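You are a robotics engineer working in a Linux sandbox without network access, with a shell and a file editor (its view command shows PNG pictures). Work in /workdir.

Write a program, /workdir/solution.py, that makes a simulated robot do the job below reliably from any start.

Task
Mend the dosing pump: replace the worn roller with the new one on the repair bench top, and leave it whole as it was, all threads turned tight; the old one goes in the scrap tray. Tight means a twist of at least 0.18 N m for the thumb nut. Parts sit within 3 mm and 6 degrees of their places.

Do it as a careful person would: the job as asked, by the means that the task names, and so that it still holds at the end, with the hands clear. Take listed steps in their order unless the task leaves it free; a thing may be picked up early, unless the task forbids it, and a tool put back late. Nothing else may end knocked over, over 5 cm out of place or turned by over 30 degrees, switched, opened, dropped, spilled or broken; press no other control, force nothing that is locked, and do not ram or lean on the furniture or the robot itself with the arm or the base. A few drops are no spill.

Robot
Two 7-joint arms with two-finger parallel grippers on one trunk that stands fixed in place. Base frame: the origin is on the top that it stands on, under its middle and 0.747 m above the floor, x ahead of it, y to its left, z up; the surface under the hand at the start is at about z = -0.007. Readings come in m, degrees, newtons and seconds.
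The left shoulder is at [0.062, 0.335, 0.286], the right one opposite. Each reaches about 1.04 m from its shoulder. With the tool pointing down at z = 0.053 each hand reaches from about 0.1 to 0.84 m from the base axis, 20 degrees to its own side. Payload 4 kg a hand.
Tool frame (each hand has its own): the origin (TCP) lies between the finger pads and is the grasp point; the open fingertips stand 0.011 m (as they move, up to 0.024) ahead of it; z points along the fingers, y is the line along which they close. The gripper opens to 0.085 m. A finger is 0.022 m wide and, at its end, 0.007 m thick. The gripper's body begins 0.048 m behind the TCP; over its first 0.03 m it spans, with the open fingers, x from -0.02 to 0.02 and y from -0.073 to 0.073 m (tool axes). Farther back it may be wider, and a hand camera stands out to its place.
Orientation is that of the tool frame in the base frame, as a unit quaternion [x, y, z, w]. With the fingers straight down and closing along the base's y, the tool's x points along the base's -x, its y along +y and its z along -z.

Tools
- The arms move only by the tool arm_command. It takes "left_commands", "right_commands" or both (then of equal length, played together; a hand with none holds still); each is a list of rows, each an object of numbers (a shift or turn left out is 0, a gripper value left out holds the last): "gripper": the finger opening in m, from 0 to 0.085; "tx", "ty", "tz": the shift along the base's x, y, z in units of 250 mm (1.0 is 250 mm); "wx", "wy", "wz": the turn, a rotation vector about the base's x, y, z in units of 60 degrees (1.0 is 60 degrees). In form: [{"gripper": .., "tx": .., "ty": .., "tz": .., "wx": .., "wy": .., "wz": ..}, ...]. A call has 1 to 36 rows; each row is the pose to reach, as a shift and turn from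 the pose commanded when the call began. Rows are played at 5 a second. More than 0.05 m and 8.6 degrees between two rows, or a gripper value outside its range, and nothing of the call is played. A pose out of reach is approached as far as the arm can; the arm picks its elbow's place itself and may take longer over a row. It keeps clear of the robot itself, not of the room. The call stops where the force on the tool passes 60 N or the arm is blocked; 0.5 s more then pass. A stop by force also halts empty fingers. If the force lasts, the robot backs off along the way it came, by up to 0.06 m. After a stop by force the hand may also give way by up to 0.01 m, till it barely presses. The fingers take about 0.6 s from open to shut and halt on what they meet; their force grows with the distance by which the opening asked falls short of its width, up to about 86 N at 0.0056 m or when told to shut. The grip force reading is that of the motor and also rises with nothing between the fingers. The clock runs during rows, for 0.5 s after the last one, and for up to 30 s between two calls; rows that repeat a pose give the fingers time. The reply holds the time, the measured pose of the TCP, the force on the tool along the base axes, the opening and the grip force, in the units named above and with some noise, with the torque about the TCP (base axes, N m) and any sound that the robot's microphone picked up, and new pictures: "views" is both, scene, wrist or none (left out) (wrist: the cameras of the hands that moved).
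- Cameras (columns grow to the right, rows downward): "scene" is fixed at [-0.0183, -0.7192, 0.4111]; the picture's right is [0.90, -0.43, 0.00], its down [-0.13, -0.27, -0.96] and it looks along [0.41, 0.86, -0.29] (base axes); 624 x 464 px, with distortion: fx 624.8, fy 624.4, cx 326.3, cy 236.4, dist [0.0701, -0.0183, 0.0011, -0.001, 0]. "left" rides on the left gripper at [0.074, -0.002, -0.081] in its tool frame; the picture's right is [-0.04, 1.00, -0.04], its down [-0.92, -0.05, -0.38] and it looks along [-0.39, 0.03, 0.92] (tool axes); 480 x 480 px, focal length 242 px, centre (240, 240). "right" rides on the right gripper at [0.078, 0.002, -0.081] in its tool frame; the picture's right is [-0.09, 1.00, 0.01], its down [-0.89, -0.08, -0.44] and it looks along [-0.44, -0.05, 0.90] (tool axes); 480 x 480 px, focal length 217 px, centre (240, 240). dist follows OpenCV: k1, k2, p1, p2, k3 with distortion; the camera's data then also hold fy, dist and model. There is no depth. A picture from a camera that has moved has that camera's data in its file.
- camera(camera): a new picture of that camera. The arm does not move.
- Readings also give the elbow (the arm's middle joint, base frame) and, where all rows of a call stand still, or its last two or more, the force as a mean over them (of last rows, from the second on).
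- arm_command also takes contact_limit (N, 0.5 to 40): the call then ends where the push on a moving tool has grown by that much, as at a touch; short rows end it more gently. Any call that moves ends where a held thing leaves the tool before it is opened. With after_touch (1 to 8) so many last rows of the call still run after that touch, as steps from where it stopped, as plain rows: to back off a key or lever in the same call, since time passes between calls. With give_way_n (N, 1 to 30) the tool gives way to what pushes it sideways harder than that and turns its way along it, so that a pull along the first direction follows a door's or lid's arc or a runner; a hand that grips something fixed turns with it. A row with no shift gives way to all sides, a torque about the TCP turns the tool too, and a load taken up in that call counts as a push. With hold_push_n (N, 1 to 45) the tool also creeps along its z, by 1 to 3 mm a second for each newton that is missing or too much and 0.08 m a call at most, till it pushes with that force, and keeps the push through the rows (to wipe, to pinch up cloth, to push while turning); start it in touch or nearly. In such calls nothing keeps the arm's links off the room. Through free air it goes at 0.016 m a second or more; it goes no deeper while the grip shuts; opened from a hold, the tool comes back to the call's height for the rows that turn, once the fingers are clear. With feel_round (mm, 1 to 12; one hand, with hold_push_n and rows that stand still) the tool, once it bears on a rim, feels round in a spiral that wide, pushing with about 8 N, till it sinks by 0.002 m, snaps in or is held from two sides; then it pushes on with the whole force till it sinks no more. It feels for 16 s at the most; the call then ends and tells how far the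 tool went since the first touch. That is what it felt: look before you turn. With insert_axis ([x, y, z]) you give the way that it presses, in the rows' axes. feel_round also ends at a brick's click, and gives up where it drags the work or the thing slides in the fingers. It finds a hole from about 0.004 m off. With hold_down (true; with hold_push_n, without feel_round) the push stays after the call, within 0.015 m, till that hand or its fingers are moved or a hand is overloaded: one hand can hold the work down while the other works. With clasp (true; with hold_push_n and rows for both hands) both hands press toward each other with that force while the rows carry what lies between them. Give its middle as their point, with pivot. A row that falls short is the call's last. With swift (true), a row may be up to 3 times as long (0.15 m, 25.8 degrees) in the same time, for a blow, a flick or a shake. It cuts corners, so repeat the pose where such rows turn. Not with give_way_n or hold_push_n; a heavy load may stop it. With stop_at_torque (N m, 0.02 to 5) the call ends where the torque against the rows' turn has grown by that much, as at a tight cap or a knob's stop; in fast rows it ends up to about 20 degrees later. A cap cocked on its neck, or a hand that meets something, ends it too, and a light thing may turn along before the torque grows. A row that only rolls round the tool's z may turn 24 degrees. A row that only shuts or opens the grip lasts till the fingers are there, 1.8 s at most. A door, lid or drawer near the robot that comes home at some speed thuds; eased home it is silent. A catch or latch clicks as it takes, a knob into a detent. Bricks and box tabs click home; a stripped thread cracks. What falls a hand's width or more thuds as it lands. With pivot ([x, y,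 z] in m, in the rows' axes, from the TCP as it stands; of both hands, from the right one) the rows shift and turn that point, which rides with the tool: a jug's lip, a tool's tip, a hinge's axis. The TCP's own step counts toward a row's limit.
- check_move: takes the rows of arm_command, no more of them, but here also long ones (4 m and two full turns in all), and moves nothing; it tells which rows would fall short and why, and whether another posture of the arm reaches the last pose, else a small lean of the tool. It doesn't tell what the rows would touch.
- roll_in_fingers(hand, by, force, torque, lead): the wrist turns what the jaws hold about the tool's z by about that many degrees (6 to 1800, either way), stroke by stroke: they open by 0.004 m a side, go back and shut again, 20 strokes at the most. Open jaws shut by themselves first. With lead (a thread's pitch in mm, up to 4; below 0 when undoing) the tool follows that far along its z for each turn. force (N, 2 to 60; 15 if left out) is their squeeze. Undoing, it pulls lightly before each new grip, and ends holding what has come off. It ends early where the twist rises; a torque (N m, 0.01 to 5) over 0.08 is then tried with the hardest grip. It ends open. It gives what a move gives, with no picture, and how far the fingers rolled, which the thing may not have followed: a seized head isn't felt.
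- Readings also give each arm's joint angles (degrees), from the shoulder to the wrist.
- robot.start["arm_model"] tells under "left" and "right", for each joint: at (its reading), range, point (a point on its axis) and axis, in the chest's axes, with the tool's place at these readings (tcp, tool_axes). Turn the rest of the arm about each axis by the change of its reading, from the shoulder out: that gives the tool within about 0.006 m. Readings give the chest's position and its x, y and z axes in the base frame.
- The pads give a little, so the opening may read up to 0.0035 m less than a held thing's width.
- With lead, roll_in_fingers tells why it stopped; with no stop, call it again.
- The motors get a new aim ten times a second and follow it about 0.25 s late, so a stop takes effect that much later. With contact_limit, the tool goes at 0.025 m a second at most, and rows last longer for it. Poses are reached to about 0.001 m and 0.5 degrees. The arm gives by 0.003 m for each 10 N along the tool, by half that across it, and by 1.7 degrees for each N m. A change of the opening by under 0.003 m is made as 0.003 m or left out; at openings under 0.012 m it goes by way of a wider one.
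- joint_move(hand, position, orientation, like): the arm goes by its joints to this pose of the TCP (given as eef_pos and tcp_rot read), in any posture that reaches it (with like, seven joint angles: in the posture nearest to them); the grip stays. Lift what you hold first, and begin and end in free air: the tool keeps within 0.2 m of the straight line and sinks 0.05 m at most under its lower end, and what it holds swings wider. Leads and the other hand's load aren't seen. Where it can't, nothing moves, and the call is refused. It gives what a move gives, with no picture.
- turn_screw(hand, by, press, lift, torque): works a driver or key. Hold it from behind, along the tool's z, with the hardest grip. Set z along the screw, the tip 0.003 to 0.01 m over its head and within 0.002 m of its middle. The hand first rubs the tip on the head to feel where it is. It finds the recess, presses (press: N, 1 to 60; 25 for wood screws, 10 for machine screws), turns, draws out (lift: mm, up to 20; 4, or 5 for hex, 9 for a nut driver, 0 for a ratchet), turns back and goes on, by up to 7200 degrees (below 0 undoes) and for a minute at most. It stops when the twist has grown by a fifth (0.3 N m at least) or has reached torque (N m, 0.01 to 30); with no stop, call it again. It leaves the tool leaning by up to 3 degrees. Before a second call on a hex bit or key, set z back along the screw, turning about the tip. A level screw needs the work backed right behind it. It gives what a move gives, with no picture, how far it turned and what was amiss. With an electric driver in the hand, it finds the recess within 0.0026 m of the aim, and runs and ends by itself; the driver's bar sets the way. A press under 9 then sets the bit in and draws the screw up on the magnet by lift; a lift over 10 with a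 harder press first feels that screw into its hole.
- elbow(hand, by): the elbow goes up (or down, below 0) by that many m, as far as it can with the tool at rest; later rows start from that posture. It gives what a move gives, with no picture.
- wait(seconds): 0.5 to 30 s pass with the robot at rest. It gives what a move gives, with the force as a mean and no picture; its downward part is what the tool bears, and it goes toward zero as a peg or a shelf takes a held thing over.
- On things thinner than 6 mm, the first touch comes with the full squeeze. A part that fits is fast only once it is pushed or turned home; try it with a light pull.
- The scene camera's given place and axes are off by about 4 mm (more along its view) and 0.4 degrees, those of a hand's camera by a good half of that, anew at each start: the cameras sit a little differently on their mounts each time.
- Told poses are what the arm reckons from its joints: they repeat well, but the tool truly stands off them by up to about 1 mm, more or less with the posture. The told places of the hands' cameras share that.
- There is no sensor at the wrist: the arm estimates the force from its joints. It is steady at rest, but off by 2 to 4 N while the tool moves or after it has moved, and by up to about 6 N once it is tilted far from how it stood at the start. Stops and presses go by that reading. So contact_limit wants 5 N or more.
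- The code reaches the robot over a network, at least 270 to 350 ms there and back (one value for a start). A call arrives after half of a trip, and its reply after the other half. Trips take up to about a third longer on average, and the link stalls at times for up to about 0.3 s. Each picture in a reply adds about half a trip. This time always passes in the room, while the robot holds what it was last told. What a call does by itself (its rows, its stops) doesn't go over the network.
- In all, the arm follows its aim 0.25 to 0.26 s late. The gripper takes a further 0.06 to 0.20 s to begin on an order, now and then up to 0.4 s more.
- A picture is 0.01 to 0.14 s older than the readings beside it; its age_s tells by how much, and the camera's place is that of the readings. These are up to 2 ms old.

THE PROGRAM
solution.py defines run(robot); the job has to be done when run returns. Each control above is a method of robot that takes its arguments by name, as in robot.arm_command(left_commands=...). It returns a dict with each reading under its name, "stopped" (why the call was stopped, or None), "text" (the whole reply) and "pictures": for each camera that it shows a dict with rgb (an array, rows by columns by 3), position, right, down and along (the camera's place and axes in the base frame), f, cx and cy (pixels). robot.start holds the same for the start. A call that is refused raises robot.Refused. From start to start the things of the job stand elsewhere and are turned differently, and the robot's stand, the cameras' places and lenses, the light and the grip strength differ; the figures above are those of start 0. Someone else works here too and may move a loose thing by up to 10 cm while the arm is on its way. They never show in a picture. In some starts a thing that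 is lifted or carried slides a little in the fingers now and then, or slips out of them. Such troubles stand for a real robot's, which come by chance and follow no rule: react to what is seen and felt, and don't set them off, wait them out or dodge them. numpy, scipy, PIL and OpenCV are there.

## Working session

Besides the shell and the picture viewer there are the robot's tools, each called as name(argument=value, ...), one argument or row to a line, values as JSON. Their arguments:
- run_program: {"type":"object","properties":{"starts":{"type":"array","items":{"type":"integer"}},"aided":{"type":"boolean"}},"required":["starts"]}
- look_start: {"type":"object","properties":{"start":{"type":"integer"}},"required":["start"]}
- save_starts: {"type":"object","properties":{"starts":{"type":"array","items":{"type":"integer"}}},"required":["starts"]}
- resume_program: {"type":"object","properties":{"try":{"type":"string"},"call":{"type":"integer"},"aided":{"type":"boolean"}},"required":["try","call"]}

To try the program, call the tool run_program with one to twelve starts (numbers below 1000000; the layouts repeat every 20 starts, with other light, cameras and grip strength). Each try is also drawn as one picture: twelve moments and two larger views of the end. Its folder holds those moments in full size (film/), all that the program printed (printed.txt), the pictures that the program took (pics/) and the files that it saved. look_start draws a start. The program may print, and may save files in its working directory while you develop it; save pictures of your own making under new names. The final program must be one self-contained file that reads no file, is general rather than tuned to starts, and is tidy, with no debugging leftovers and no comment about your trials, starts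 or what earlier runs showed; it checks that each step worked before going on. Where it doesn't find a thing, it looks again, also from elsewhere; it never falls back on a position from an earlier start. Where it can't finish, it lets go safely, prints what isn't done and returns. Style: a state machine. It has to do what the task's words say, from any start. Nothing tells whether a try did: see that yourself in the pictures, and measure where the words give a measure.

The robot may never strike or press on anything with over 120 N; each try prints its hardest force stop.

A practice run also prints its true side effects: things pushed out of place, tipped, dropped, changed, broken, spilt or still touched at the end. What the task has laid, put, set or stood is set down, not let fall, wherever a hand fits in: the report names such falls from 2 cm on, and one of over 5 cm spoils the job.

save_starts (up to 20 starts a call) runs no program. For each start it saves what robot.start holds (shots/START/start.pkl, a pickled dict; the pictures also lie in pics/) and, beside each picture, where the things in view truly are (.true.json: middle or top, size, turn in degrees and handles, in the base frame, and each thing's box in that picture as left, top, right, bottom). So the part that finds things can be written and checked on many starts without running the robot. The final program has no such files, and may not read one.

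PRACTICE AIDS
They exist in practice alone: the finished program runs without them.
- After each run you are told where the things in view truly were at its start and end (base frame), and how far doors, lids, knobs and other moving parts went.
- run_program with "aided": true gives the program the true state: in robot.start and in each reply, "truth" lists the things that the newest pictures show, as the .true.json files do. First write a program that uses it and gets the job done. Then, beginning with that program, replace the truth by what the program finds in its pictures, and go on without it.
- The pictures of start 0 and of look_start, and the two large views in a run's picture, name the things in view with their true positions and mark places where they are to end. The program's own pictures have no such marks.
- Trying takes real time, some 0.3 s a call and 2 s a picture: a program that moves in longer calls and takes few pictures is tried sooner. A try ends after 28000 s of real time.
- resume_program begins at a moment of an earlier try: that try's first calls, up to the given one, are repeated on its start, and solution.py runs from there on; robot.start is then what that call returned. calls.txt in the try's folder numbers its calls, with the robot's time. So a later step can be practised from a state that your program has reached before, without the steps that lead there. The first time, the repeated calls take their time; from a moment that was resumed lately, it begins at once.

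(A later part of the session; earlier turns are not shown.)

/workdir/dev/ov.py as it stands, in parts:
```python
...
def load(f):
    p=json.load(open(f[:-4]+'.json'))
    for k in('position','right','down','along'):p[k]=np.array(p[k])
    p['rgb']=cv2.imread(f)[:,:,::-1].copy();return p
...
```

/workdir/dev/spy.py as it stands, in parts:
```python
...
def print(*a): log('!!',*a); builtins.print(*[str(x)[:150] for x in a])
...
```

View /workdir/runs/028_start64/film.png

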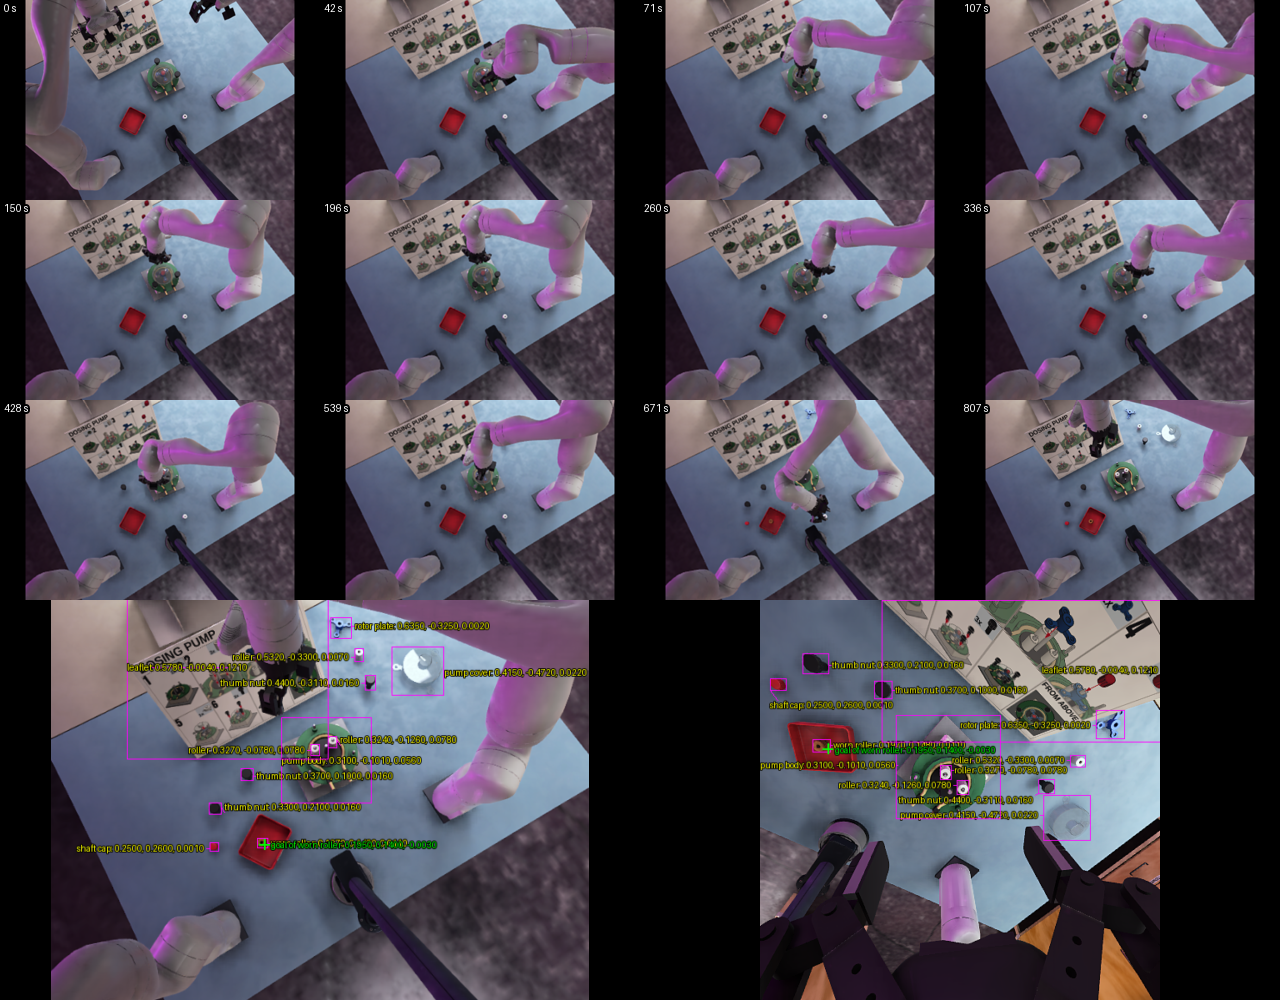

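```bash
cd /workdir && cat src/e_arm.py
```

```text
# ----------------------------------------------------------------------------------------------------------------------
# The arms
# ----------------------------------------------------------------------------------------------------------------------

OUT_OF_REACH = "out of reach"
WIDE_OPEN = 0.085
PITCH_RANGE = (-35, 55)
WRIST = (0.0, 0.0, -0.31)
TRUNK = [Solid(0.07, -0.02, 0.1), Solid(0.035, 0.0, 1.0)] + [Solid(0.055, -0.02, 0.3, (0.062, side * 0.335))
                                                             for side in (1, -1)]


class Setback(Exception):
    """A step did not work out; it may be tried again."""


def hand_spheres(opening):
    """The gripper, its camera and the wrist as spheres (x, y, z, radius) in the tool frame."""
    half, tip = opening / 2, fingertip(opening)
    spheres = [(x, half + 0.0035, tip - back, 0.004) for x in (-0.007, 0.007) for back in (0.004, 0.014)]
    spheres += [(0, half + 0.006, tip - 0.03, 0.011), (0, half + 0.015, tip - 0.052, 0.018), (0, 0.015, -0.065, 0.022),
                (0, 0.032 + half / 2, -0.065, 0.022), (0, 0.02, -0.105, 0.04), (0.085, 0.02, -0.105, 0.03)]
    return np.array([(x, side * y, z, radius) for x, y, z, radius in spheres for side in (1, -1)]
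                    + [(0, 0, z, 0.05) for z in (-0.17, -0.24, -0.31)])


def line(start, goal, step=0.045):
    """Poses from one to another, in steps that fit a row."""
    shift, turning = goal.pos - start.pos, (goal.rot * start.rot.inv()).as_rotvec()
    count = int(max(np.linalg.norm(shift) / step, np.degrees(np.linalg.norm(turning)) / 7.8)) + 1
    return [Pose(start.pos + share * shift, Rot.from_rotvec(share * turning) * start.rot)
            for share in np.arange(1, count + 1) / count]


class Arm:
    """One arm. Its tool is the pose that it reads; its aim is the pose that it was last told, from which rows count."""

    def __init__(self, robot, hand):
        self.robot, self.hand = robot, hand
        self.side = 1 if hand == "left" else -1
        self.shoulder = np.array([0.062, 0.335 * self.side, 0.286])
        self.parked = Pose((0.2, 0.65 * self.side, 0.4), tool_rot(150 * self.side))
        self.mount = np.zeros(6)
        self.heard = ""
        self._read(robot.start)
        self._reset_aim()

    def _read(self, reply):
        self.tool = Pose(reply[self.hand + "_eef_pos"], Rot.from_quat(reply[self.hand + "_tcp_rot"]))
        self.opening, self.joints = reply[self.hand + "_gripper_width"], reply[self.hand + "_joint angles"]
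        self.elbow, self.push = np.array(reply[self.hand + "_elbow"]), reply[self.hand + "_force"][2]
        text = reply.get("text", "")
        self.stopped = reply.get("stopped") or (OUT_OF_REACH if OUT_OF_REACH in text else "")
        self.heard += "".join(row for row in text.splitlines() if "heard" in row)

    def _reset_aim(self):
        self.aim, self.samples = self.tool, 1

    def _refine_aim(self):
        """In free air the tool scatters round the aim, so the mean of its readings tells the aim."""
        shift, turning = self.tool.pos - self.aim.pos, (self.tool.rot * self.aim.rot.inv()).as_rotvec()
        self.samples = min(self.samples + 1, 8)
        if np.linalg.norm(shift) > 0.003 or np.linalg.norm(turning) > 0.03:
            self.samples = 1
        self.aim = Pose(self.aim.pos + shift / self.samples, Rot.from_rotvec(turning / self.samples) * self.aim.rot)

    def outward(self, point):
        return bearing(point - self.shoulder)

    def strain(self, place):
        """How far this place on the bench lies outside the ring in which the arm works at ease."""
        return max(abs(span(place, self.shoulder) - 0.51) - 0.26, 0.0)

    def overreach(self, tool):
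        """By how much the hand would be too near the shoulder or too far from it."""
        wrist = tool(WRIST)
        stretch = np.linalg.norm(wrist - self.shoulder)
        return max(stretch - 0.71, 0.28 - stretch, 0.2 - span([wrist, tool.pos], self.shoulder).min(), 0.0)

    def play(self, poses, openings=None, **options):
        """Go through these poses, each with its opening or None. Tells whether all of them were played."""
        rows = list(zip(poses, openings or [None] * len(poses)))
        for first in range(0, len(rows), 36):
            commands = []
            for pose, opening in rows[first:first + 36]:
                shift, turning = pose.pos - self.aim.pos, (pose.rot * self.aim.rot.inv()).as_rotvec(degrees=True)
                command = dict(zip(("tx", "ty", "tz", "wx", "wy", "wz"), np.r_[shift / 0.25, turning / 60].tolist()))
                commands.append(command if opening is None else {**command, "gripper": float(opening)})
            self._read(self.robot.arm_command(**{self.hand + "_commands": commands}, **options))
            if self.stopped or "hold_push_n" in options:
                self._reset_aim()
                return False
            self.aim = pose
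        return True

    def move(self, poses, openings=None):
        """Go through these poses in free air."""
        if not self.play(poses, openings):
            raise Setback("the %s arm stopped on its way: %s" % (self.hand, self.stopped))
        self._refine_aim()

    def grip(self, opening):
        self.play([self.aim], [opening])

    def feel(self, height, step=0.02, limit=6):
        """Go straight up or down to this height unless the tool meets something. Tells whether it did."""
        start, samples = self.aim, self.samples
        if self.play(line(start, start.at(height), step), contact_limit=limit):
            return False
        if "the row's line" in self.stopped:
            self.aim, self.samples = start.at(self.tool.pos[2]), samples
        return True

    def touch(self, height, beyond=0.005):
        """Go down to a touch that is expected at this height. Tells how far over it the touch came, or None."""
        early = self.aim.pos[2] > height + 0.008 and self.feel(height + 0.006)
        return self.tool.pos[2] - height if early or self.feel(height - beyond, step=0.0012) else None

    def wrench(self, by, **options):
        """Turn the grip slowly while pushing down, so that the work does not turn along. Tells why it stopped."""
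        self.play(line(self.aim, self.aim.raised(-0.011), 0.003))
        self.play([self.aim.turned(angle) for angle in np.linspace(0, by, 2 + int(abs(by) / 2))[1:]], **options)
        stopped = self.stopped
        self.play(line(self.aim, self.aim.at(self.tool.pos[2]), 0.003))
        return stopped

    def wound_up(self):
        """Whether the elbow has swung far aside or the arm is rolled far over, although the tool points down."""
        aside = (self.elbow - self.shoulder) @ unit(self.outward(self.tool.pos) + 90)
        rolled = max(abs(self.joints[2]), abs(self.joints[4]))
        return abs(tool_pitch(self.tool)) < 2 and (rolled > 80 or abs(aside) > 0.18)

    def adopt(self, tool):
        """Go by the joints to this pose with the fingers down, in the posture with the elbow straight up."""
        upper, fore = 0.421, 0.314
        across, rise = span(tool.pos, self.shoulder), tool(WRIST)[2] - self.shoulder[2]
        stretch = np.hypot(across, rise)
        elbow = np.arccos((stretch ** 2 - upper ** 2 - fore ** 2) / (2 * upper * fore))
        lift = np.arctan2(across, rise) - np.arcsin(fore * np.sin(elbow) / stretch)
        lift, elbow, outward = np.degrees(lift), np.degrees(elbow), self.outward(tool.pos)
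        like = [-self.side * outward, lift, 0, elbow, 0, 180 - lift - elbow, -self.side * wrap(tool.yaw - outward)]
        self._read(self.robot.joint_move(hand=self.hand, position=tool.pos.tolist(), like=np.array(like).tolist(),
                                         orientation=tool.rot.as_quat().tolist()))
        self._reset_aim()

    def roll(self, **options):
        self._read(self.robot.roll_in_fingers(hand=self.hand, **options))
        self._reset_aim()

    def view(self):
        picture = self.robot.camera(camera=self.hand)["pictures"][self.hand]
        return View(picture, self.mount, self.tool, self.opening)
```

```bash
cd /workdir && cat src/f_bench.py
```

```text
# ----------------------------------------------------------------------------------------------------------------------
# The workplace: where things are, and how the working arm gets about between them and looks at them
# ----------------------------------------------------------------------------------------------------------------------

SURVEY_HEIGHT = 0.38
NEAR, FAR = 0.115, 0.27


class Place(Enum):
    PUMP = "on the pump"
    LOOSE = "loose on its pin"
    BENCH = "upright on the bench"
    TRAY = "in the scrap tray"
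    ASTRAY = "astray"


class Part:
    """A part, with its seat in the pump's frame. Its pose is where it was last known to be while off the pump."""

    def __init__(self, kind, seat, place=Place.PUMP):
        self.kind, self.seat, self.place = kind, seat, place
        self.pose = None
        self.slack = 0.0

    @property
    def mounted(self):
        return self.place in (Place.PUMP, Place.LOOSE)

    def seated(self, pump):
        return pump * Pose(self.seat + self.slack * UP)

    def seen_at(self, pose):
        """Note this pose. Of the three turns that look alike with lobes, the nearest to the last one counts."""
        if self.kind.lobes:
            change = pose.yaw - self.pose.yaw
            pose = Pose(pose.pos, pose.rot * turn(wrap(change, 120) - change), pose.scale)
        self.pose = pose


class Workplace:
    def __init__(self):
        self.lead = self.arm = self.helper = self.room = self.pump = self.tray = None
        self.nuts = [Part(NUT, stud + 0.079 * UP) for stud in STUDS]
        self.cover, self.cap, self.plate = Part(COVER, 0.074 * UP), Part(CAP, 0.108 * UP), Part(PLATE, 0.091 * UP)
        self.worn, self.new = Part(WORN, PINS[0] + 0.065 * UP), Part(ROLLER, None, Place.ASTRAY)
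        self.sound = [Part(ROLLER, pin + 0.065 * UP) for pin in PINS[1:]]
        self.parts = self.nuts + [self.cover, self.cap, self.plate, self.worn, self.new] + self.sound
        self.carried = self.held = None
        self.overview = []

    # Getting about

    def standing(self, but=None):
        """The parts that are not in the hand, as far as their poses are known."""
        return [(part, part.seated(self.pump) if part.mounted else part.pose) for part in self.parts
                if part not in (but, self.carried) and (part.mounted or part.pose is not None)]

    def clearance(self, points, pump_solids, but=None):
        """The distance from each point to the nearest thing that stands on the bench."""
        things = [(self.pump, pump_solids), (Pose((0, 0, 0)), TRUNK), (Pose(self.tray), [TRAY_BULK])]
        things += [(pose, part.kind.solids) for part, pose in self.standing(but)]
        return np.minimum(self.room.air_radius(points), distance_to(things, points))

    def awkwardness(self, tools, opening, but=None):
        """What speaks against each of these poses of the tool: reach, lack of room, lean and twist of the wrist."""
        spheres = hand_spheres(opening)
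        gaps = self.clearance(np.array([tool(spheres[:, :3]) for tool in tools]), PUMP_BODY, but) - spheres[:, 3]
        twist = np.abs([wrap(tool.yaw - self.arm.outward(tool.pos)) for tool in tools])
        lean = np.abs([tool_pitch(tool) for tool in tools])
        reach = np.array([self.arm.overreach(tool) for tool in tools])
        cramp = (np.maximum(0.002 + 0.3 * spheres[:, 3] - gaps, 0) / (0.2 * spheres[:, 3])).sum(axis=1)
        return ((reach / 0.004) ** 2 + (reach / 0.012) ** 6 + cramp + (lean > 1) + lean / 30
                + twist / 300 + np.maximum(twist - 85, 0) / 40 + np.maximum(twist - 135, 0))

    def stances(self, point, anchor, twists=range(-120, 121, 15), pitches=(-30, -20, -10, 0, 10, 20, 30, 40)):
        outward = self.arm.outward(point)
        return [tool_at(point, anchor, outward + twist, pitch) for twist in twists for pitch in pitches]

    def rest_pose(self):
        outward = self.arm.outward(self.pump.pos)
        return Pose(at_height(self.arm.shoulder + 0.42 * unit(outward), SURVEY_HEIGHT), tool_rot(outward))

    def arm_for(self, place):
        """The leading arm, unless only the other one gets at this place well."""
        return min((self.arm, self.helper), key=lambda arm: arm.strain(place) + 0.04 * (arm is not self.lead))

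    def work_with(self, arm):
        """Let this arm do the work from now on, with the other out of its way."""
        if arm is not self.arm:
            self.travel(self.arm.parked)
            self.arm, self.helper = arm, self.arm

    def travel(self, goal, opening=None):
        """Go to this pose. An arm that winds itself up on the way is set straight up in the air and goes again."""
        arm = self.arm
        try:
            arm.move(*self.route(goal, opening))
            if not arm.wound_up():
                return
        except Setback:
            if arm.stopped != OUT_OF_REACH and "robot's body" not in arm.stopped:
                raise
        arm.play(line(arm.aim, arm.aim.at(SURVEY_HEIGHT)))
        arm.adopt(self.rest_pose())
        arm.move(*self.route(goal, opening))

    def swing(self, start, goal):
        """Poses on an arc round the shoulder, without heights. A steep lean is made and undone with no twist."""
        arm = self.arm
        ends = [(wrap(tool.yaw - arm.outward(tool.pos)), tool_pitch(tool)) for tool in (start, goal)]
        leaving, arriving = ([end] + [(0, end[1]), (0, 0)] * (end[1] > 25) for end in ends)
        knots = np.array(leaving + arriving[::-1])
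        turned = np.r_[0, np.cumsum(np.linalg.norm(np.diff(knots, axis=0), axis=1) + 1e-6)]
        count = int(max(span(start.pos, goal.pos) / 0.03, turned[-1] / 7.5)) + 2
        twists, pitches = (np.interp(np.linspace(0, turned[-1], count), turned, angles) for angles in knots.T)
        reaches = np.linspace(span(start.pos, arm.shoulder), span(goal.pos, arm.shoulder), count)
        outwards = np.linspace(arm.outward(start.pos), arm.outward(goal.pos), count)
        return [Pose(arm.shoulder + reach * unit(outward), tool_rot(outward + twist, pitch))
                for reach, outward, twist, pitch in zip(reaches, outwards, twists, pitches)]

    def route(self, goal, opening):
        """Poses and openings on the way to this pose, no higher than need be. Where it is cramped they end over it."""
        start = self.arm.aim
        way = self.swing(start, goal)
        least = self.least_heights(way, max(self.arm.opening, opening or 0))
        last = max(goal.pos[2], least[-1])
        least = ndimage.maximum_filter1d(least, 3)
        heights = np.minimum(np.maximum.accumulate(np.r_[start.pos[2], least])[1:],
                             np.maximum.accumulate(np.r_[last, least[::-1]])[:0:-1])
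        index = np.arange(len(way))
        heights = np.max([heights - 0.03 * np.abs(index - k) for k in index], axis=1)
        corners = [start] + [pose.at(height) for pose, height in zip(way, heights)] + [goal.at(last)]
        poses = [pose for a, b in zip(corners, corners[1:]) for pose in line(a, b)]
        return poses, [None] * (len(poses) - 2) + [opening] * 2

    def least_heights(self, tools, opening):
        """For each of these poses, the height of the TCP from which on the hand and its load are clear of things."""
        if self.room is None:
            return np.full(len(tools), Room.TALLEST + 0.01)
        spheres = hand_spheres(opening)
        if self.carried:
            corners = self.held(self.carried.kind.corners[::7])
            spheres = np.vstack([spheres, np.c_[corners, np.full(len(corners), 0.003)]])
        levels = self.pump.pos[2] + np.arange(0.04, SURVEY_HEIGHT, 0.008)
        points = np.array([tool.at(0)(spheres[:, :3]) for tool in tools])[:, None] + levels[:, None, None] * UP
        gaps = np.minimum(self.clearance(points, PUMP_BULK), points[..., 2] - self.pump.pos[2] - 0.01) - spheres[:, 3]
        wrists = np.array([tool.at(0)(WRIST) for tool in tools])[:, None] + levels[:, None] * UP
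        folded = np.linalg.norm(wrists - self.arm.shoulder, axis=-1) < 0.255
        return np.where((gaps.min(axis=-1) < 0.01) | folded, levels + 0.008, levels[0]).max(axis=1)

    def ways_to_deck(self):
        """The helper's ways to poses just over the deck's rim that lean away from the working hand, the best first."""
        other = copy(self)
        other.arm = helper = self.helper
        ways, costs = [], []
        for spot, skew in product(PRESS_SPOTS, range(-40, 41, 10)):
            tool = tool_at(self.pump(spot), (0.011, 0, fingertip(0)), self.pump.yaw + bearing(spot) + skew, -35)
            if helper.side * wrap(tool.yaw - helper.outward(tool.pos)) > 75:
                way, _ = other.route(Pose(tool((0, 0, -0.12)), tool.rot), 0.0)
                ways.append([helper.aim] + way + line(way[-1], tool.raised(0.012), 0.02))
                costs.append(other.awkwardness([tool.raised(0.004)], 0)[0] + (skew / 20) ** 2
                             + (max(map(helper.overreach, way)) / 0.004) ** 2)
        return [ways[index] for index in np.argsort(costs)]

    def free_spots(self, part, count):
        """Places on the bare bench where this part can wait, the best first."""
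        cells = at_height((0, 0), self.pump.pos[2]) + self.room.cells.reshape(-1, 3) * (1, 1, 0)
        radius, reach = part.kind.radius * self.pump.scale, span(cells, self.lead.shoulder)
        lacks = [radius + 0.045 - self.room.bare_radius(cells), 0.13 - self.room.air_radius(cells + 0.12 * UP),
                 0.17 + radius - span(cells, self.pump.pos), 0.11 + radius - span(cells, self.tray),
                 0.22 - span(cells, (0, 0)), 0.37 - reach, reach - 0.62,
                 np.abs(span(cells, self.arm.shoulder) - 0.5) - 0.13]
        lacks += [0.04 + radius + other.kind.radius - span(cells, pose.pos) for other, pose in self.standing(part)]
        cost = span(cells, self.pump.pos) + 0.3 * np.abs(reach - 0.5) + 20 * np.maximum(lacks, 0).sum(axis=0)
        spots = []
        for _ in range(count):
            spots.append(cells[np.argmin(cost)])
            cost[span(cells, spots[-1]) < 0.035] = np.inf
        return spots

    # Looking

    def look(self, point, distance=NEAR, twist=0, pitch=0):
        """Take a picture of this point, with the wrist twisted and the tool pitched about as asked."""
        twists, pitches = range(twist - 90, twist + 91, 15), range(-20, 51, 10)
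        tools = self.stances(point, (0.045, 0, distance), twists, pitches)
        astray = [abs(t - twist) / 30 + abs(p - pitch) / 4 for t in twists for p in pitches]
        awkward = (self.awkwardness(tools, WIDE_OPEN) if self.room
                   else np.array([600 * self.arm.overreach(tool) for tool in tools]))
        self.travel(tools[np.argmin(awkward + astray)], WIDE_OPEN)
        return self.arm.view()

    def look_at_pump(self, distance=NEAR, twist=0, pitch=0):
        return self.look(self.pump(0.075 * UP), distance, twist, pitch)

    def pump_outlines(self, pump, slacks):
        """The pump as its pose is told by: the nuts that are on it, the ends of the tube and the deck."""
        nuts = [(pump * Pose(nut.seat + slack * UP), NUT.solids, NUT.shade if nut.place is Place.PUMP else None)
                for nut, slack in zip(self.nuts, slacks) if nut.mounted]
        cover = [(self.cover.seated(pump), COVER.solids, None)] * self.cover.mounted
        return nuts + cover + [(pump, FITTINGS, None), (pump, TUBE_ENDS, "warm shade"), (pump, DECK, "green shade")]

    def measure_pump(self, views, top=None):
        """Fit the pump's pose and scale, how far its nuts stand off their seats, and the camera's mount."""
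        def unpack(values):
            return Pose(values[:3] - values[4] * PUMP_HEIGHT * UP, turn(values[3]), values[4]), values[5:8]

        guess = np.r_[self.pump(PUMP_HEIGHT * UP), self.pump.yaw, self.pump.scale, [nut.slack for nut in self.nuts],
                      self.arm.mount]
        spread = [0.01, 0.01, 0.01, 5, 0.05] + [0.001] * 3 + [0.002, 0.002, 0.005] + [0.004] * 3
        if top is not None:
            guess[2], spread[2] = top, 0.0001
        values, support = fit_outlines(views, lambda trial: (self.pump_outlines(*unpack(trial)), trial[8:]),
                                       guess, spread, (8, 6, 4, 2, 2))
        if min(support[-2:]) < 0.7:
            raise Setback("the pump's outline is not where it was expected")
        self.pump, slacks = unpack(values)
        self.arm.mount[:] = values[8:]
        for nut, slack in zip(self.nuts, slacks):
            nut.slack = slack

    def spot_pump(self, views, radius):
        bench = self.pump.pos[2]
        foot = spot_pump(views, spot_pump(views, self.pump.pos, radius, 0.01), 0.02, 0.002)
        rough = Pose(at_height(foot, bench), None, self.pump.scale)
        self.pump = rough.turned(spot_pump_yaw(views, rough))

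    def see_pump(self):
        """Find the pump anew, as it may have shifted, and return the picture."""
        def place(values):
            return Pose(at_height(values, self.pump.pos[2]), turn(values[2]), self.pump.scale)

        slacks = [nut.slack for nut in self.nuts]
        for twist in (0, 45, -45):
            view = self.look_at_pump(twist=twist)
            values, support = fit_outlines([view], lambda trial: (self.pump_outlines(place(trial), slacks), None),
                                           (*self.pump.pos[:2], self.pump.yaw), (0.01, 0.01, 5), (12, 8, 4, 2, 2))
            if min(support[-2:]) > 0.7:
                self.pump = place(values)
                return view
            self.spot_pump([self.look_at_pump(FAR, side) for side in (-60, 60)], 0.2)
        raise Setback("the pump is not to be seen")

    def see_tray(self):
        self.tray = at_height(self.tray, self.pump.pos[2])
        views = []
        for distance, twist in ((0.17, 0), (FAR, -60), (FAR, 60)):
            views.append(self.look(self.tray, distance, twist))
            found = spot_tray(views, self.tray, 0.2)
            if found is not None:
                self.tray = found
                return views[-1]
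        raise Setback("the scrap tray is not to be seen")

    def unclaimed(self, part, middles):
        """Whether the other parts leave room for the middle of this one at each of these places."""
        return distance_to([(pose, other.kind.solids) for other, pose in self.standing(part)], middles) > 0.005

    def candidates(self, part, views, centre, radius):
        """Where the views show something like the middle of this part, the likeliest first."""
        kind, pump = part.kind, self.pump
        bench = grid(at_height(centre, pump.pos[2]), radius, 0.004).reshape(-1, 3)
        on_pump = span(bench, pump.pos) < DECK[0].radius * pump.scale
        middles = np.vstack([bench[~on_pump] + z * UP for z in np.arange(0.01, kind.middle[2] + 0.006, 0.012)]
                            + [bench[on_pump] + z * pump.scale * UP for z in np.arange(0.072, 0.13, 0.01)])
        score = blob_score(views, kind, pump.scale, middles) * self.unclaimed(part, middles)
        in_the_open = self.room.by_bench(middles) & (span(middles, pump.pos) > PUMP_RADIUS)
        merit = score * np.where(in_the_open, 1.0, 0.7) / (1 + span(middles, centre))
        found = []
        while len(found) < 40 and score.max() > 0.2:
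            found.append(np.argmax(score))
            score *= span(middles, middles[found[-1]]) > 0.02
        return [middles[index] for index in sorted(found, key=lambda index: -merit[index])]

    def make_out(self, part, views, middle):
        """The pose of a part that lies any way up with its middle near this point, or None if there is none."""
        kind, pump = part.kind, self.pump
        on_pump = middle[2] > pump.pos[2] + 0.05
        leaning = min(span(middle, pump.pos) - PUMP_RADIUS, span(middle, self.tray) - 0.075) < kind.radius
        if kind.lobes:
            ways = [(yaw, 0) for yaw in range(0, 120, 15)]
        else:
            ways = [(0, 0)] + [(yaw, kind.lying_tilt) for yaw in range(0, 360, 30)] + [(0, 180)] * (kind is NUT)
        guesses = [centred(kind, pump.scale, middle, Rot.from_euler("ZY", way, degrees=True)) for way in ways]
        screens = [] if on_pump else [(pump, DECK + TUBE_ENDS, None)]
        fits = []
        for guess in guesses:
            if not on_pump:
                pose, support = fit_part(views, kind, guess.raised(pump.pos[2] - lowest(kind, guess)), screens)
                fits.append((pose, support + 0.05 + 0.03 * (pose.tilt < 1)))
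            if leaning:
                fits.append(fit_part(views, kind, guess, screens, 0.008, 15.0))
        pose, support = max(fits, key=lambda fit: fit[1] * self.unclaimed(part, fit[0](kind.middle)))
        return pose if support > 0.72 else None

    def examine(self, part, place):
        """Look closely from three sides for a part at about this place. Tells whether it is there."""
        views = [self.look(place, NEAR, twist, pitch) for twist, pitch in ((-70, 20), (0, 0), (70, 20))]
        for middle in self.candidates(part, views, place, 0.04)[:3]:
            pose = self.make_out(part, views, middle)
            if pose is not None:
                if part is self.cap and pose.tilt > 45:
                    end_on = wrap(bearing(pose.axis) - self.arm.outward(middle), 180)
                    views.append(self.look(middle, NEAR, round(end_on), 50))
                part.seen_at(cap_way_up(views, pose) if part is self.cap else pose)
                return True
        return False

    def stands(self, part):
        """Look whether the part stands upright on the bench where it is thought to."""
        guess = Pose(at_height(part.pose.pos, self.pump.pos[2]), turn(part.pose.yaw), self.pump.scale)
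        views = [self.look(guess.pos + 0.02 * UP)]
        if part.kind.lobes:
            guess = Pose(guess.pos, turn(lobe_yaw(views, part.kind, fit_part(views, part.kind, guess)[0])), guess.scale)
        pose, support = fit_part(views, part.kind, guess)
        if part is self.cap:
            pose = cap_way_up(views, pose)
        if support < 0.6 or span(pose.pos, guess.pos) > 0.004 or pose.tilt > 90:
            return False
        part.seen_at(pose)
        return True

    def find(self, part):
        """Find a part that is astray: first round where it was last, then all over the bench."""
        last = self.pump.pos if part.pose is None else at_height(part.pose.pos, self.pump.pos[2])
        views, tried = self.overview if part.pose is None else [], []
        round_pump = [self.pump.pos + 0.25 * unit(self.arm.outward(self.pump.pos) + angle) for angle in (90, 0, -90)]
        for point in [None] * bool(views) + [last, self.pump.pos] + round_pump:
            if point is not None:
                self.work_with(self.arm_for(point))
                views = [self.look(point + 0.05 * UP, FAR, twist, 10) for twist in (80, 0, -80)]
            fresh = [place for place in self.candidates(part, views, last, 0.55)
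                     if self.arm_for(place).strain(place) < 0.1 and all(span(place, other) > 0.015 for other in tried)]
            for place in fresh[:3]:
                tried.append(place)
                self.work_with(self.arm_for(place))
                if self.examine(part, place):
                    return
        raise Setback("the %s is not to be seen" % part.kind.name)
```

```bash
cd /workdir && cat build.py dev/spy.py dev/quiet.py dev/drop.py | head -220; python3 build.py dev/quiet.py
```

```text
"""build.py [final] [tweak.py] [run:call]"""
import sys,glob,pickle,zlib,base64
src=''.join(open(f).read() for f in sorted(glob.glob('/workdir/src/*.py')))
if 'final' not in sys.argv:
    src+=open('/workdir/dev/spy.py').read()
    for a in sys.argv[1:]:
        if a.endswith('.py'): src+=open(a).read()
        else:
            run,n=a.split(':');f=open(f'/workdir/runs/{run}/states.pkl','rb')
            while True:
                d=pickle.load(f)
                if d['n']==int(n):break
            src+='SAVED=%r\n'%base64.b64encode(zlib.compress(pickle.dumps(d))).decode()
open('/workdir/solution.py','w').write(src);compile(src,'s','exec');print(src.count('\n'),'lines')


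# ---- development wrapper ----
import builtins, time, pickle, traceback, re as _re
_T0=time.time()
def log(*a):
    with open('log.txt','a') as f: builtins.print(*a,file=f)
def print(*a): log('!!',*a); builtins.print(*[str(x)[:150] for x in a])
def mm(v): return '['+' '.join('%.1f'%(x*1000) for x in np.ravel(v))+']'
class Spy:
    def __init__(s,robot): s.r=robot;s.start=robot.start;s.Refused=robot.Refused;s.n=0;s.truth=robot.start.get('truth',[]);s.hook=None
    def __getattr__(s,name):
        def call(**k):
            if time.time()-_T0>9000 or s.n>1000: raise SystemExit('practice cap')
            s.n+=1;o=getattr(s.r,name)(**k);s.truth=o.get('truth',s.truth)
            h=k.get('hand') or k.get('camera') or ('left' if 'left_commands' in k else 'right')
            if name=='camera': log(' ',s.n,'PIC',h);return o
            t=Pose(o[h+'_eef_pos'],Rot.from_quat(o[h+'_tcp_rot']))
            sh=np.array([0.062,0.335 if h=='left' else -0.335,0.286])
            who='<'.join(f.name for f in traceback.extract_stack()[-2:-6:-1] if f.name not in('play','move','run','wrapped','<listcomp>'))
            ex=[l[:90] for l in o['text'].split('\n') if not l.startswith(('left_','right_','chest','time','left joints','right joints','stops so far','stopped'))]
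            if 'tight' in who or 'wrench' in who:
                nn=[x for x in s.truth if x['name']=='thumb nut' and span(x['centre'],t.pos)<0.02];pp=[x for x in s.truth if x['name']=='pump body']
                if nn and pp: ex=['NUT%.0f PUMP%.0f'%(wrap(nn[0]['yaw']-pp[0]['yaw']),pp[0]['yaw'])]+ex
            log(' ',s.n,who,len(k.get(h+'_commands',[])),'t%.0f'%o['time_s'],mm(t.pos),'h%.1f p%.0f w%.1f g%.0f'%(t.yaw,tool_pitch(t),o[h+'_gripper_width']*1e3,o[h+'_gripper_force']),'F[%.0f %.0f %.0f]'%tuple(o[h+'_force']),'T%.2f'%o[h+'_torque'][2],'q'+','.join('%.0f'%q for q in o[h+'_joint angles']),'e%.0f'%(100*(np.array(o[h+'_elbow'])-sh)@unit(bearing(t.pos-sh)+90)),_re.sub(r'stopped in row (\d+) \(\w+ hand\): the force on the tool changed by as much.*',r'TOUCH\1',o['stopped'] or '')[:110],*ex)
            return o
        return call
TN={'thumb nut':'thumb nut','cover':'pump cover','shaft cap':'shaft cap','rotor plate':'rotor plate','new roller':'roller','worn roller':'worn roller'}
def instrument(job,spy):
    def true(name,pos):
        c=[t for t in spy.truth if t['name']==name and 'centre' in t]
        if not c: return ''
        t=min(c,key=lambda t:np.linalg.norm(np.array(t['centre'])-pos));return '| true %s y%s t%s z%s'%(mm(t['centre'][:2]),t['yaw'],t['tilt'],t['foot_top_z'])
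    def after(name,f):
        g=getattr(job,name)
        def wrapped(*a,**k):
            r=g(*a,**k);f(r,*a);return r
        setattr(job,name,wrapped)
    pump=lambda *a:log(' = pump',mm(job.pump.pos),'y%.2f s%.4f'%(wrap(job.pump.yaw+90),job.pump.scale),mm([n.slack for n in job.nuts]),mm(job.arm.mount[:3]),true('pump body',job.pump.pos))
    after('measure_pump',pump);after('see_pump',pump)
    for nm in ('examine','stands'): after(nm,lambda r,p,*a:log(' = part',p.kind.name,r,p.place.name,*((mm(p.pose.pos),'y%.1f t%.0f ax%.0f'%(wrap(p.pose.yaw+90),p.pose.tilt,bearing(p.pose.axis)),true(TN[p.kind.name],p.pose.pos)) if p.pose else ())))
    after('feel_top',lambda r,p:log(' = top %.1f (%+.1f)'%(r*1e3,(r-p[2])*1e3),true(TN[job.part.kind.name] if job.part else 'pump cover',p)))
    for arm in job.arms:
        def mk(arm,g):
            def wrapped():
                v=g()
                with open('views.pkl','ab') as f: pickle.dump(dict(n=spy.n,hand=arm.hand,tool=_p(arm.tool),opening=arm.opening,mount=arm.mount.tolist(),pump=_p(job.pump),truth=spy.truth,part=job.parts.index(job.part) if job.part else None,who=[f.name for f in traceback.extract_stack()],parts=_parts(job)),f)
                return v
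            return wrapped
        arm.view=mk(arm,arm.view)
    for st in State:
        if st is State.END: continue
        def make(st,g):
            def wrapped():
                log('#',st.name,job.part.kind.name if job.part else '','call',spy.n,'real %.0f'%(time.time()-_T0))
                if st is State.NEXT_STEP: save(job,spy)
                return g()
            return wrapped
        setattr(job,st.name.lower(),make(st,getattr(job,st.name.lower())))
def _p(p): return None if p is None else (p.pos.tolist(),p.rot.as_quat().tolist(),float(p.scale))
def _u(p): return None if p is None else Pose(p[0],Rot.from_quat(p[1]),p[2])
def _parts(job): return [(None if p.seat is None else p.seat.tolist(),p.place.name,_p(p.pose),float(p.slack)) for p in job.parts]
def save(job,spy):
    d=dict(n=spy.n,hand=job.lead.hand,mount=job.lead.mount.tolist(),aim=_p(job.lead.aim),pump=_p(job.pump),tray=job.tray.tolist(),z=float(job.room.cells[0,0,2]),bare=(job.room.bare*500).astype(np.uint8).tobytes(),h=(job.room.air==0).sum(-1).astype(np.uint8).tobytes(),
        parts=_parts(job),steps=[(job.parts.index(p),g.name) for p,g in job.steps])
    with open('states.pkl','ab') as f: pickle.dump(d,f)
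def restore(job,spy,d):
    spy.n=d['n'];job.arm=[a for a in job.arms if a.hand==d['hand']][0];job.lead=job.arm;job.helper=[a for a in job.arms if a is not job.arm][0];job.arm.mount[:]=d['mount'];job.arm.aim=_u(d['aim']);job.arm.samples=8;job.pump=_u(d['pump']);job.tray=np.array(d['tray'])
    R=job.room=Room.__new__(Room);R.cells=grid(at_height(WORK_AREA,d['z']),0.65,R.STEP);sh=R.cells.shape[:2];R.bare=np.frombuffer(d['bare'],np.uint8).reshape(sh)/500
    R.air=ndimage.distance_transform_edt(np.arange(50)>=np.frombuffer(d['h'],np.uint8).reshape(sh)[...,None])*R.STEP
    for p,(seat,place,pose,slack) in zip(job.parts,d['parts']): p.seat=None if seat is None else np.array(seat);p.place=Place[place];p.pose=_u(pose);p.slack=slack
    job.steps=[(job.parts[i],Place[g]) for i,g in d['steps']];job.survey=lambda:State.NEXT_STEP
SAVED=None
def tweak(job,spy): pass
def run(robot):
    spy=Spy(robot);job=Job(spy);instrument(job,spy)
    if SAVED: restore(job,spy,pickle.loads(__import__('zlib').decompress(__import__('base64').b64decode(SAVED))))
    tweak(job,spy)
    try: job.run()
    except Exception: log(traceback.format_exc());raise
def print(*a): log('!!',*a)
def dropper(job,spy,plan,seed=0,stop_after=None):
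    """plan: part -> number of forced drops once it is on the bench"""
    rng=np.random.default_rng(seed+int(abs(spy.start['left_eef_pos'][0])*1e4))
    plan={job.parts[k]:v for k,v in plan.items()};st={'drop':False}
    nxt,deliver,recover=job.next_step,job.delivery,job.recover
    def next_step():
        if job.steps:
            p,g=job.steps[0]
            if g is Place.BENCH and p.place is Place.BENCH and plan.get(p,0)>0:
                job.tries*=st['drop'];job.part,job.goal=p,Place.PUMP;st['drop']=True;return State.SEEK
            if stop_after is not None and p is job.parts[stop_after] and p.place is g: return State.WITHDRAW
        return nxt()
    def delivery():
        if not st['drop']: return deliver()
        st['drop']=False;p=job.part;plan[p]-=1;arm=job.arm
        seat=job.pump(job.worn.seat if p.seat is None else p.seat)
        goal=tool_at(seat,job.held.pos,arm.outward(seat)).raised(p.kind.entry+0.012)
        move=arm.move
        def cut(poses,openings=None):
            k=min(int(rng.integers(len(poses)//3,len(poses)+2)),len(poses)-1)
            poses=(poses+poses[-1:]*2)[:k+2]
            move(poses,[None]*(len(poses)-2)+[job.width+0.006]*2)
        arm.move=cut
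        try: job.travel(goal)
        finally: arm.move=move
        arm.grip(job.width+0.012);log('!! FORCED DROP',p.kind.name,mm(arm.tool.pos),'from pump %.0f'%(1e3*span(arm.tool.pos,job.pump.pos)))
        job.carried.pose,job.carried=(arm.tool*job.held).at(job.pump.pos[2]),None
        return State.NEXT_STEP
    def rec(state):
        r=recover(state)
        if job.tries>4 and not job.carried and job.steps and state is not State.WITHDRAW:
            log('!! GIVE UP',job.part.kind.name);job.steps.pop(0);job.tries=0
            return State.WITHDRAW if stop_after is not None and job.part is job.parts[stop_after] else State.NEXT_STEP
        return r
    job.next_step,job.delivery,job.recover=next_step,delivery,rec
def print(*a): log('!!',*a)
1696 lines
```

run_program(
  starts=[64],
  aided=true,
)

```text
start 64: the program ran to its end; ended at 1353 s after 400 calls; force stops 0; side effects: none; picture: runs/029_start64/film.png
truly, at the start (base frame, m): roller middle [0.085, -0.101, 0.007], turned 113.0 degrees; roller middle [0.323, -0.126, 0.078], turned -94.0 degrees; roller middle [0.326, -0.078, 0.078], turned -94.0 degrees; rotor plate middle [0.304, -0.1, 0.1], turned -94.0 degrees; pump cover middle [0.324, -0.102, 0.102], turned -94.0 degrees; shaft cap middle [0.311, -0.101, 0.118], turned -94.0 degrees; thumb nut middle [0.379, -0.106, 0.102], turned -177.0 degrees; thumb nut middle [0.281, -0.039, 0.103], turned 166.0 degrees; thumb nut middle [0.273, -0.158, 0.101], turned 51.0 degrees; worn roller middle [0.283, -0.099, 0.078], turned -94.0 degrees; head scrap top [0.195, 0.139, -0.003], turned -56.0 degrees; leaflet middle [0.578, -0.004, 0.121], turned -89.0 degrees; pump body middle [0.309, -0.101, 0.056], turned -94.0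 degrees
truly, at the end (base frame, m): roller middle [0.284, -0.099, 0.078], turned 70.0 degrees; roller middle [0.324, -0.126, 0.078], turned -94.0 degrees; roller middle [0.327, -0.078, 0.078], turned -94.0 degrees; rotor plate middle [0.305, -0.101, 0.1], turned -94.0 degrees; pump cover middle [0.325, -0.101, 0.102], turned -94.0 degrees; shaft cap middle [0.312, -0.101, 0.118], turned -14.0 degrees; thumb nut middle [0.38, -0.106, 0.101], turned -155.0 degrees; thumb nut middle [0.282, -0.039, 0.101], turned -175.0 degrees; thumb nut middle [0.273, -0.158, 0.101], turned 68.0 degrees; worn roller middle [0.199, 0.149, 0.011], turned -19.0 degrees; head scrap top [0.195, 0.14, -0.003], turned -56.0 degrees; pump body middle [0.31, -0.101, 0.056], turned -94.0 degrees; leaflet middle [0.578, -0.004, 0.121], turned -89.0 degrees
```

```bash
cd /workdir && grep -n "new roller" runs/029_start64/log.txt | head -30 | cut -c1-200; awk '/# SEEK new roller/{c++} c>=2' runs/029_start64/log.txt | head -30 | cut -c1-220; sed -n 170,194p runs/028_start64/calls.txt; ls runs/028_start64/pics | tail -8; sed -n '/def next_step/,/def unscrew/p' src/g_job.py
```

```text
40:# SEEK new roller call 31 real 54
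48: = part new roller True ASTRAY [85.0 -100.1 -7.4] y90.0 t0 ax-43 | true [85.0 -101.0] y113.0 t0 z[-0.007, 0.021]
49:# NEXT_STEP new roller call 38 real 66
245:# SEEK new roller call 188 real 835
248: = part new roller True BENCH [85.0 -100.3 -7.1] y90.0 t0 ax-129 | true [85.0 -101.0] y113.0 t0 z[-0.007, 0.021]
249:# PICK_UP new roller call 190 real 838
254:# SET_DOWN new roller call 194 real 845
262: = part new roller True ASTRAY [340.4 60.3 -7.1] y105.5 t0 ax-35 | true [340.0 60.0] y128.0 t0 z[-0.007, 0.021]
263:# NEXT_STEP new roller call 201 real 855
267:# SEEK new roller call 203 real 857
270: = part new roller True BENCH [340.3 60.5 -6.9] y105.5 t0 ax-48 | true [340.0 60.0] y128.0 t0 z[-0.007, 0.021]
271:# PICK_UP new roller call 205 real 858
276:# FIT new roller call 209 real 862
282:# CHECK_SEAT new roller call 214 real 876
291:# NEXT_STEP new roller call 220 real 883
# SEEK new roller call 188 real 835
  189 travel<look 20 t662 [129.8 -104.3 127.6] h174.5 p0 w85.3 g0 F[0 -2 2] T0.05 q40,12,-37,137,13,34,87 e-5 
  190 PIC right
 = part new roller True BENCH [85.0 -100.3 -7.1] y90.0 t0 ax-129 | true [85.0 -101.0] y113.0 t0 z[-0.007, 0.021]
# PICK_UP new roller call 190 real 838
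  191 travel<straddle 26 t669 [93.4 -93.8 104.6] h39.3 p-35 w34.7 g0 F[-1 -0 2] T0.06 q38,41,-38,116,5,60,-39 e-20 
  192 feel<straddle<pick_up 4 t673 [93.1 -93.7 29.2] h39.3 p-35 w34.7 g0 F[0 -0 3] T-0.04 q41,51,-32,117,10,49,-40 e-22 
  193 grip<squeeze<pick_up 1 t674 [93.1 -93.8 29.1] h39.3 p-35 w20.7 g43 F[0 -0 3] T-0.05 q41,51,-32,117,10,49,-40 e-22 
  194 pick_up 3 t676 [92.9 -93.6 49.4] h39.3 p-35 w20.7 g42 F[1 -2 2] T-0.18 q40,49,-35,117,10,52,-40 e-21 
# SET_DOWN new roller call 194 real 845
  195 travel<lay 13 t679 [345.6 68.3 56.8] h54.7 p-35 w20.7 g43 F[0 -1 2] T-0.09 q44,70,-29,49,22,101,-12 e-7 
  196 feel<touch<lay 2 t681 [345.8 68.5 34.3] h54.7 p-35 w20.7 g43 F[1 -1 2] T-0.06 q45,72,-29,49,22,99,-12 e-7 
  197 feel<touch<lay 16 t684 [345.8 68.9 29.6] h54.7 p-35 w20.7 g42 F[1 -1 3] T-0.16 q45,72,-28,49,22,99,-12 e-7 TOUCH9
  198 grip<let_go<lay 1 t685 [345.8 68.9 29.5] h54.7 p-35 w32.6 g0 F[1 -1 3] T-0.16 q45,72,-28,49,22,99,-12 e-7 
  199 let_go<lay 3 t686 [345.8 68.8 54.4] h54.7 p-35 w32.6 g0 F[2 -1 3] T-0.16 q45,70,-29,49,22,101,-12 e-7 
  200 travel<look 7 t689 [314.3 23.5 127.8] h54.7 p-0 w84.7 g0 F[0 -0 2] T0.03 q28,36,-39,103,28,52,-26 e-11 
  201 PIC right
 = part new roller True ASTRAY [340.4 60.3 -7.1] y105.5 t0 ax-35 | true [340.0 60.0] y128.0 t0 z[-0.007, 0.021]
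# NEXT_STEP new roller call 201 real 855
  202 travel<look 8 t692 [279.0 -132.2 189.3] h43.0 p0 w84.7 g0 F[-0 -0 2] T-0.06 q2,12,-46,122,11,50,-11 e-5 
  203 PIC right
 = pump [312.3 -100.7 -7.1] y-94.03 s1.0854 [0.0 0.0 0.0] [0.3 1.1 1.8] | true [310.0 -101.0] y-94.0 t0 z[-0.007, 0.12]
# SEEK new roller call 203 real 857
  204 travel<look 8 t695 [314.5 23.8 127.8] h54.6 p-0 w84.7 g0 F[1 -1 2] T-0.02 q28,36,-39,102,28,52,-25 e-11 
  205 PIC right
 = part new roller True BENCH [340.3 60.5 -6.9] y105.5 t0 ax-48 | true [340.0 60.0] y128.0 t0 z[-0.007, 0.021]
# PICK_UP new roller call 205 real 858
  206 travel<straddle 4 t698 [340.5 60.8 57.2] h55.0 p0 w35.4 g0 F[-1 -1 0] T-0.07 q33,46,-35,98,34,47,-28 e-12 
  207 feel<straddle<pick_up 2 t700 [340.2 59.5 32.1] h55.0 p0 w35.4 g0 F[0 0 -1] T0.03 q34,49,-33,98,36,44,-29 e-11 
  208 grip<squeeze<pick_up 1 t701 [341.0 60.7 32.5] h55.0 p0 w20.7 g42 F[0 0 -1] T-0.06 q34,49,-33,98,36,44,-29 e-11 
170 617.9 s arm_command
171 618.2 s camera
172 624.4 s arm_command
173 624.8 s camera
174 628.8 s arm_command
175 629.1 s camera
176 633.1 s arm_command
177 636.1 s arm_command
178 637.5 s arm_command
179 639.1 s arm_command
180 642.6 s arm_command
181 647.5 s arm_command
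182 649.9 s arm_command
183 652.8 s arm_command
184 654.2 s arm_command
185 655.6 s arm_command
186 658.7 s arm_command
187 659.1 s camera
188 664.2 s arm_command
189 664.6 s camera
190 670.9 s arm_command
191 674.7 s arm_command
192 676.2 s arm_command
193 677.6 s arm_command
194 682.1 s arm_command
212_right.json
212_right.png
214_right.json
214_right.png
227_right.json
227_right.png
229_right.json
229_right.png
    def next_step(self):
        if self.steps and self.steps[0][0].place is self.steps[0][1]:
            self.steps.pop(0)
            self.tries = 0
        if not self.steps:
            return State.INSPECT
        if self.tries > TRIES_PER_STEP:
            return State.WITHDRAW
        self.part, self.goal = self.steps[0]
        if self.part.place is not Place.ASTRAY:
            self.work_with(self.lead if self.part.mounted else self.arm_for(self.part.pose.pos))
        if self.arm is self.lead and self.tries and not self.part.mounted:
            self.see_pump()
        if self.arm is self.lead and self.goal is Place.TRAY:
            self.see_tray()
        return State.GRIP_ON_PUMP if self.part.mounted else State.SEEK

    def grip_on_pump(self):
        part = self.part
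        view = self.see_pump()
        if part is self.worn:
            tops = np.array(PINS)[:, None] + ring(0.007, 12) + 0.09 * UP
            wear = np.median(mean_seen([view], WORN.shade, self.pump(tops)), axis=1)
            if wear.max() - np.median(wear) < 12:
                raise Setback("no roller looks worn")
            for roller, index in zip(self.sound + [self.worn], np.argsort(wear)):
                roller.seat = at_height(PINS[index], roller.seat[2])
            self.new.seat = self.worn.seat
        if part.kind is NUT:
            self.straddle(self.grip_pose(part.slack, -SWING))
            return State.UNSCREW
        self.straddle(self.grip_pose(part.slack, 80 * self.arm.side * (part is self.cap)))
        self.squeeze()
        return State.UNSNAP if part is self.cap else State.DRAW_OFF

    def unscrew(self):
```

```bash
cd /workdir && cat > solution.py <<'E'
def run(robot):
    s=robot.start
    print(s['text'][:1200])
E
python3 - <<'E'
import pickle
s=pickle.load(open('/workdir/shots/4/start.pkl','rb'))
print(s['arm_model']['right'])
E
```

```text
{'at': [34.45, 17.3, 62.05, 80.27, -15.26, 91.34, -153.86], 'range': [[-175.0, 175.0], [-126.0, 126.0], [-175.0, 175.0], [2.0, 145.0], [-175.0, 175.0], [-117.0, 117.0], [-175.0, 175.0]], 'point': [[0.06, -0.33, -0.1283], [0.063, -0.3344, 0.0], [0.1182, -0.3043, 0.2009], [0.1726, -0.2634, 0.4001], [0.3624, -0.3496, 0.4034], [0.4576, -0.3961, 0.4059], [0.4578, -0.3959, 0.2385]], 'axis': [[0.0, 0.0, 1.0], [-0.5657, 0.8246, 0.0], [-0.2453, -0.1682, -0.9547], [0.4304, 0.8635, -0.2627], [-0.8976, 0.4401, -0.024], [0.4402, 0.8979, 0.0004], [-0.0008, -0.0001, 1.0]], 'slides': [False, False, False, False, False, False, False], 'tcp': [0.4579, -0.3959, 0.0964], 'tool_axes': [[-1.0, -0.0003, -0.0008], [-0.0003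, 1.0, 0.0001], [0.0008, 0.0001, -1.0]]}
```

resume_program(
  try="028_start64",
  call=198,
)

```text
start 64: the program ran to its end; ended at 691 s after 0 calls; force stops 0; side effects: head roller1 is still touched; picture: runs/030_start64/film.png
truly, at the start (base frame, m): roller middle [0.085, -0.101, 0.007], turned 113.0 degrees; roller middle [0.323, -0.126, 0.078], turned -94.0 degrees; roller middle [0.326, -0.078, 0.078], turned -94.0 degrees; rotor plate middle [0.304, -0.1, 0.1], turned -94.0 degrees; pump cover middle [0.324, -0.102, 0.102], turned -94.0 degrees; shaft cap middle [0.311, -0.101, 0.118], turned -94.0 degrees; thumb nut middle [0.379, -0.106, 0.102], turned -177.0 degrees; thumb nut middle [0.281, -0.039, 0.103], turned 166.0 degrees; thumb nut middle [0.273, -0.158, 0.101], turned 51.0 degrees; worn roller middle [0.283, -0.099, 0.078], turned -94.0 degrees; head scrap top [0.195, 0.139, -0.003], turned -56.0 degrees; leaflet middle [0.578, -0.004, 0.121], turned -89.0 degrees; pump body middle [0.309, -0.101, 0.056], turned -94.0 degrees
truly, at the end (base frame, m): roller middle [0.532, -0.236, 0.282], turned 86.0 degrees; roller middle [0.324, -0.126, 0.078], turned -94.0 degrees; roller middle [0.327, -0.078, 0.078], turned -94.0 degrees; rotor plate middle [0.635, -0.325, 0.002], turned -136.0 degrees; pump cover middle [0.415, -0.472, 0.022], turned -157.0 degrees; shaft cap middle [0.25, 0.26, 0.001], turned 15.0 degrees; thumb nut middle [0.37, 0.1, 0.016], turned 161.0 degrees; thumb nut middle [0.33, 0.21, 0.016], turned 142.0 degrees; thumb nut middle [0.44, -0.311, 0.016], turned -30.0 degrees; worn roller middle [0.197, 0.148, 0.011], turned -12.0 degrees; head scrap top [0.195, 0.14, -0.003], turned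 -56.0 degrees; leaflet middle [0.578, -0.004, 0.121], turned -89.0 degrees; pump body middle [0.31, -0.101, 0.056], turned -94.0 degrees
time_s: 690.4
left_eef_pos: [0.2004, 0.6497, 0.4]
left_tcp_rot: [0.257, 0.966, -0.001, 0.0]
left_force: [-1.2, -2.2, 0.0]
left_torque: [0.49, -0.19, -0.03]
left_gripper_width: 0.0853
left_gripper_force: 0.2
left_joint angles: [-30.3, 4.8, 40.5, 85.4, -3.1, 91.0, -79.5]
left_elbow: [0.09, 0.3559, 0.7049]
right_eef_pos: [0.5383, -0.2338, 0.3057]
right_tcp_rot: [0.971, 0.1, -0.217, 0.024]
right_force: [-0.2, -1.3, 2.5]
right_torque: [0.16, -0.06, -0.07]
right_gripper_width: 0.0207
right_gripper_force: 41.5
right_joint angles: [16.2, 46.6, 14.3, 41.9, -7.8, 117.5, 5.7]
right_elbow: [0.3559, -0.25, 0.574]
right hand out of reach, approached as far as the arm can: row 2 (row 2: joint 6 at its end (1 is at the shoulder); short by 0.012 m and 3.0 degrees)
right joints allow a turn about the tool's z of: [180.0, -180.0]
chest position: [-0.0, -0.0, 0.2856]
chest axes: [[1.0, 0.0, 0.0], [0.0, 1.0, 0.0], [0.0, 0.0, 1.0]]
```

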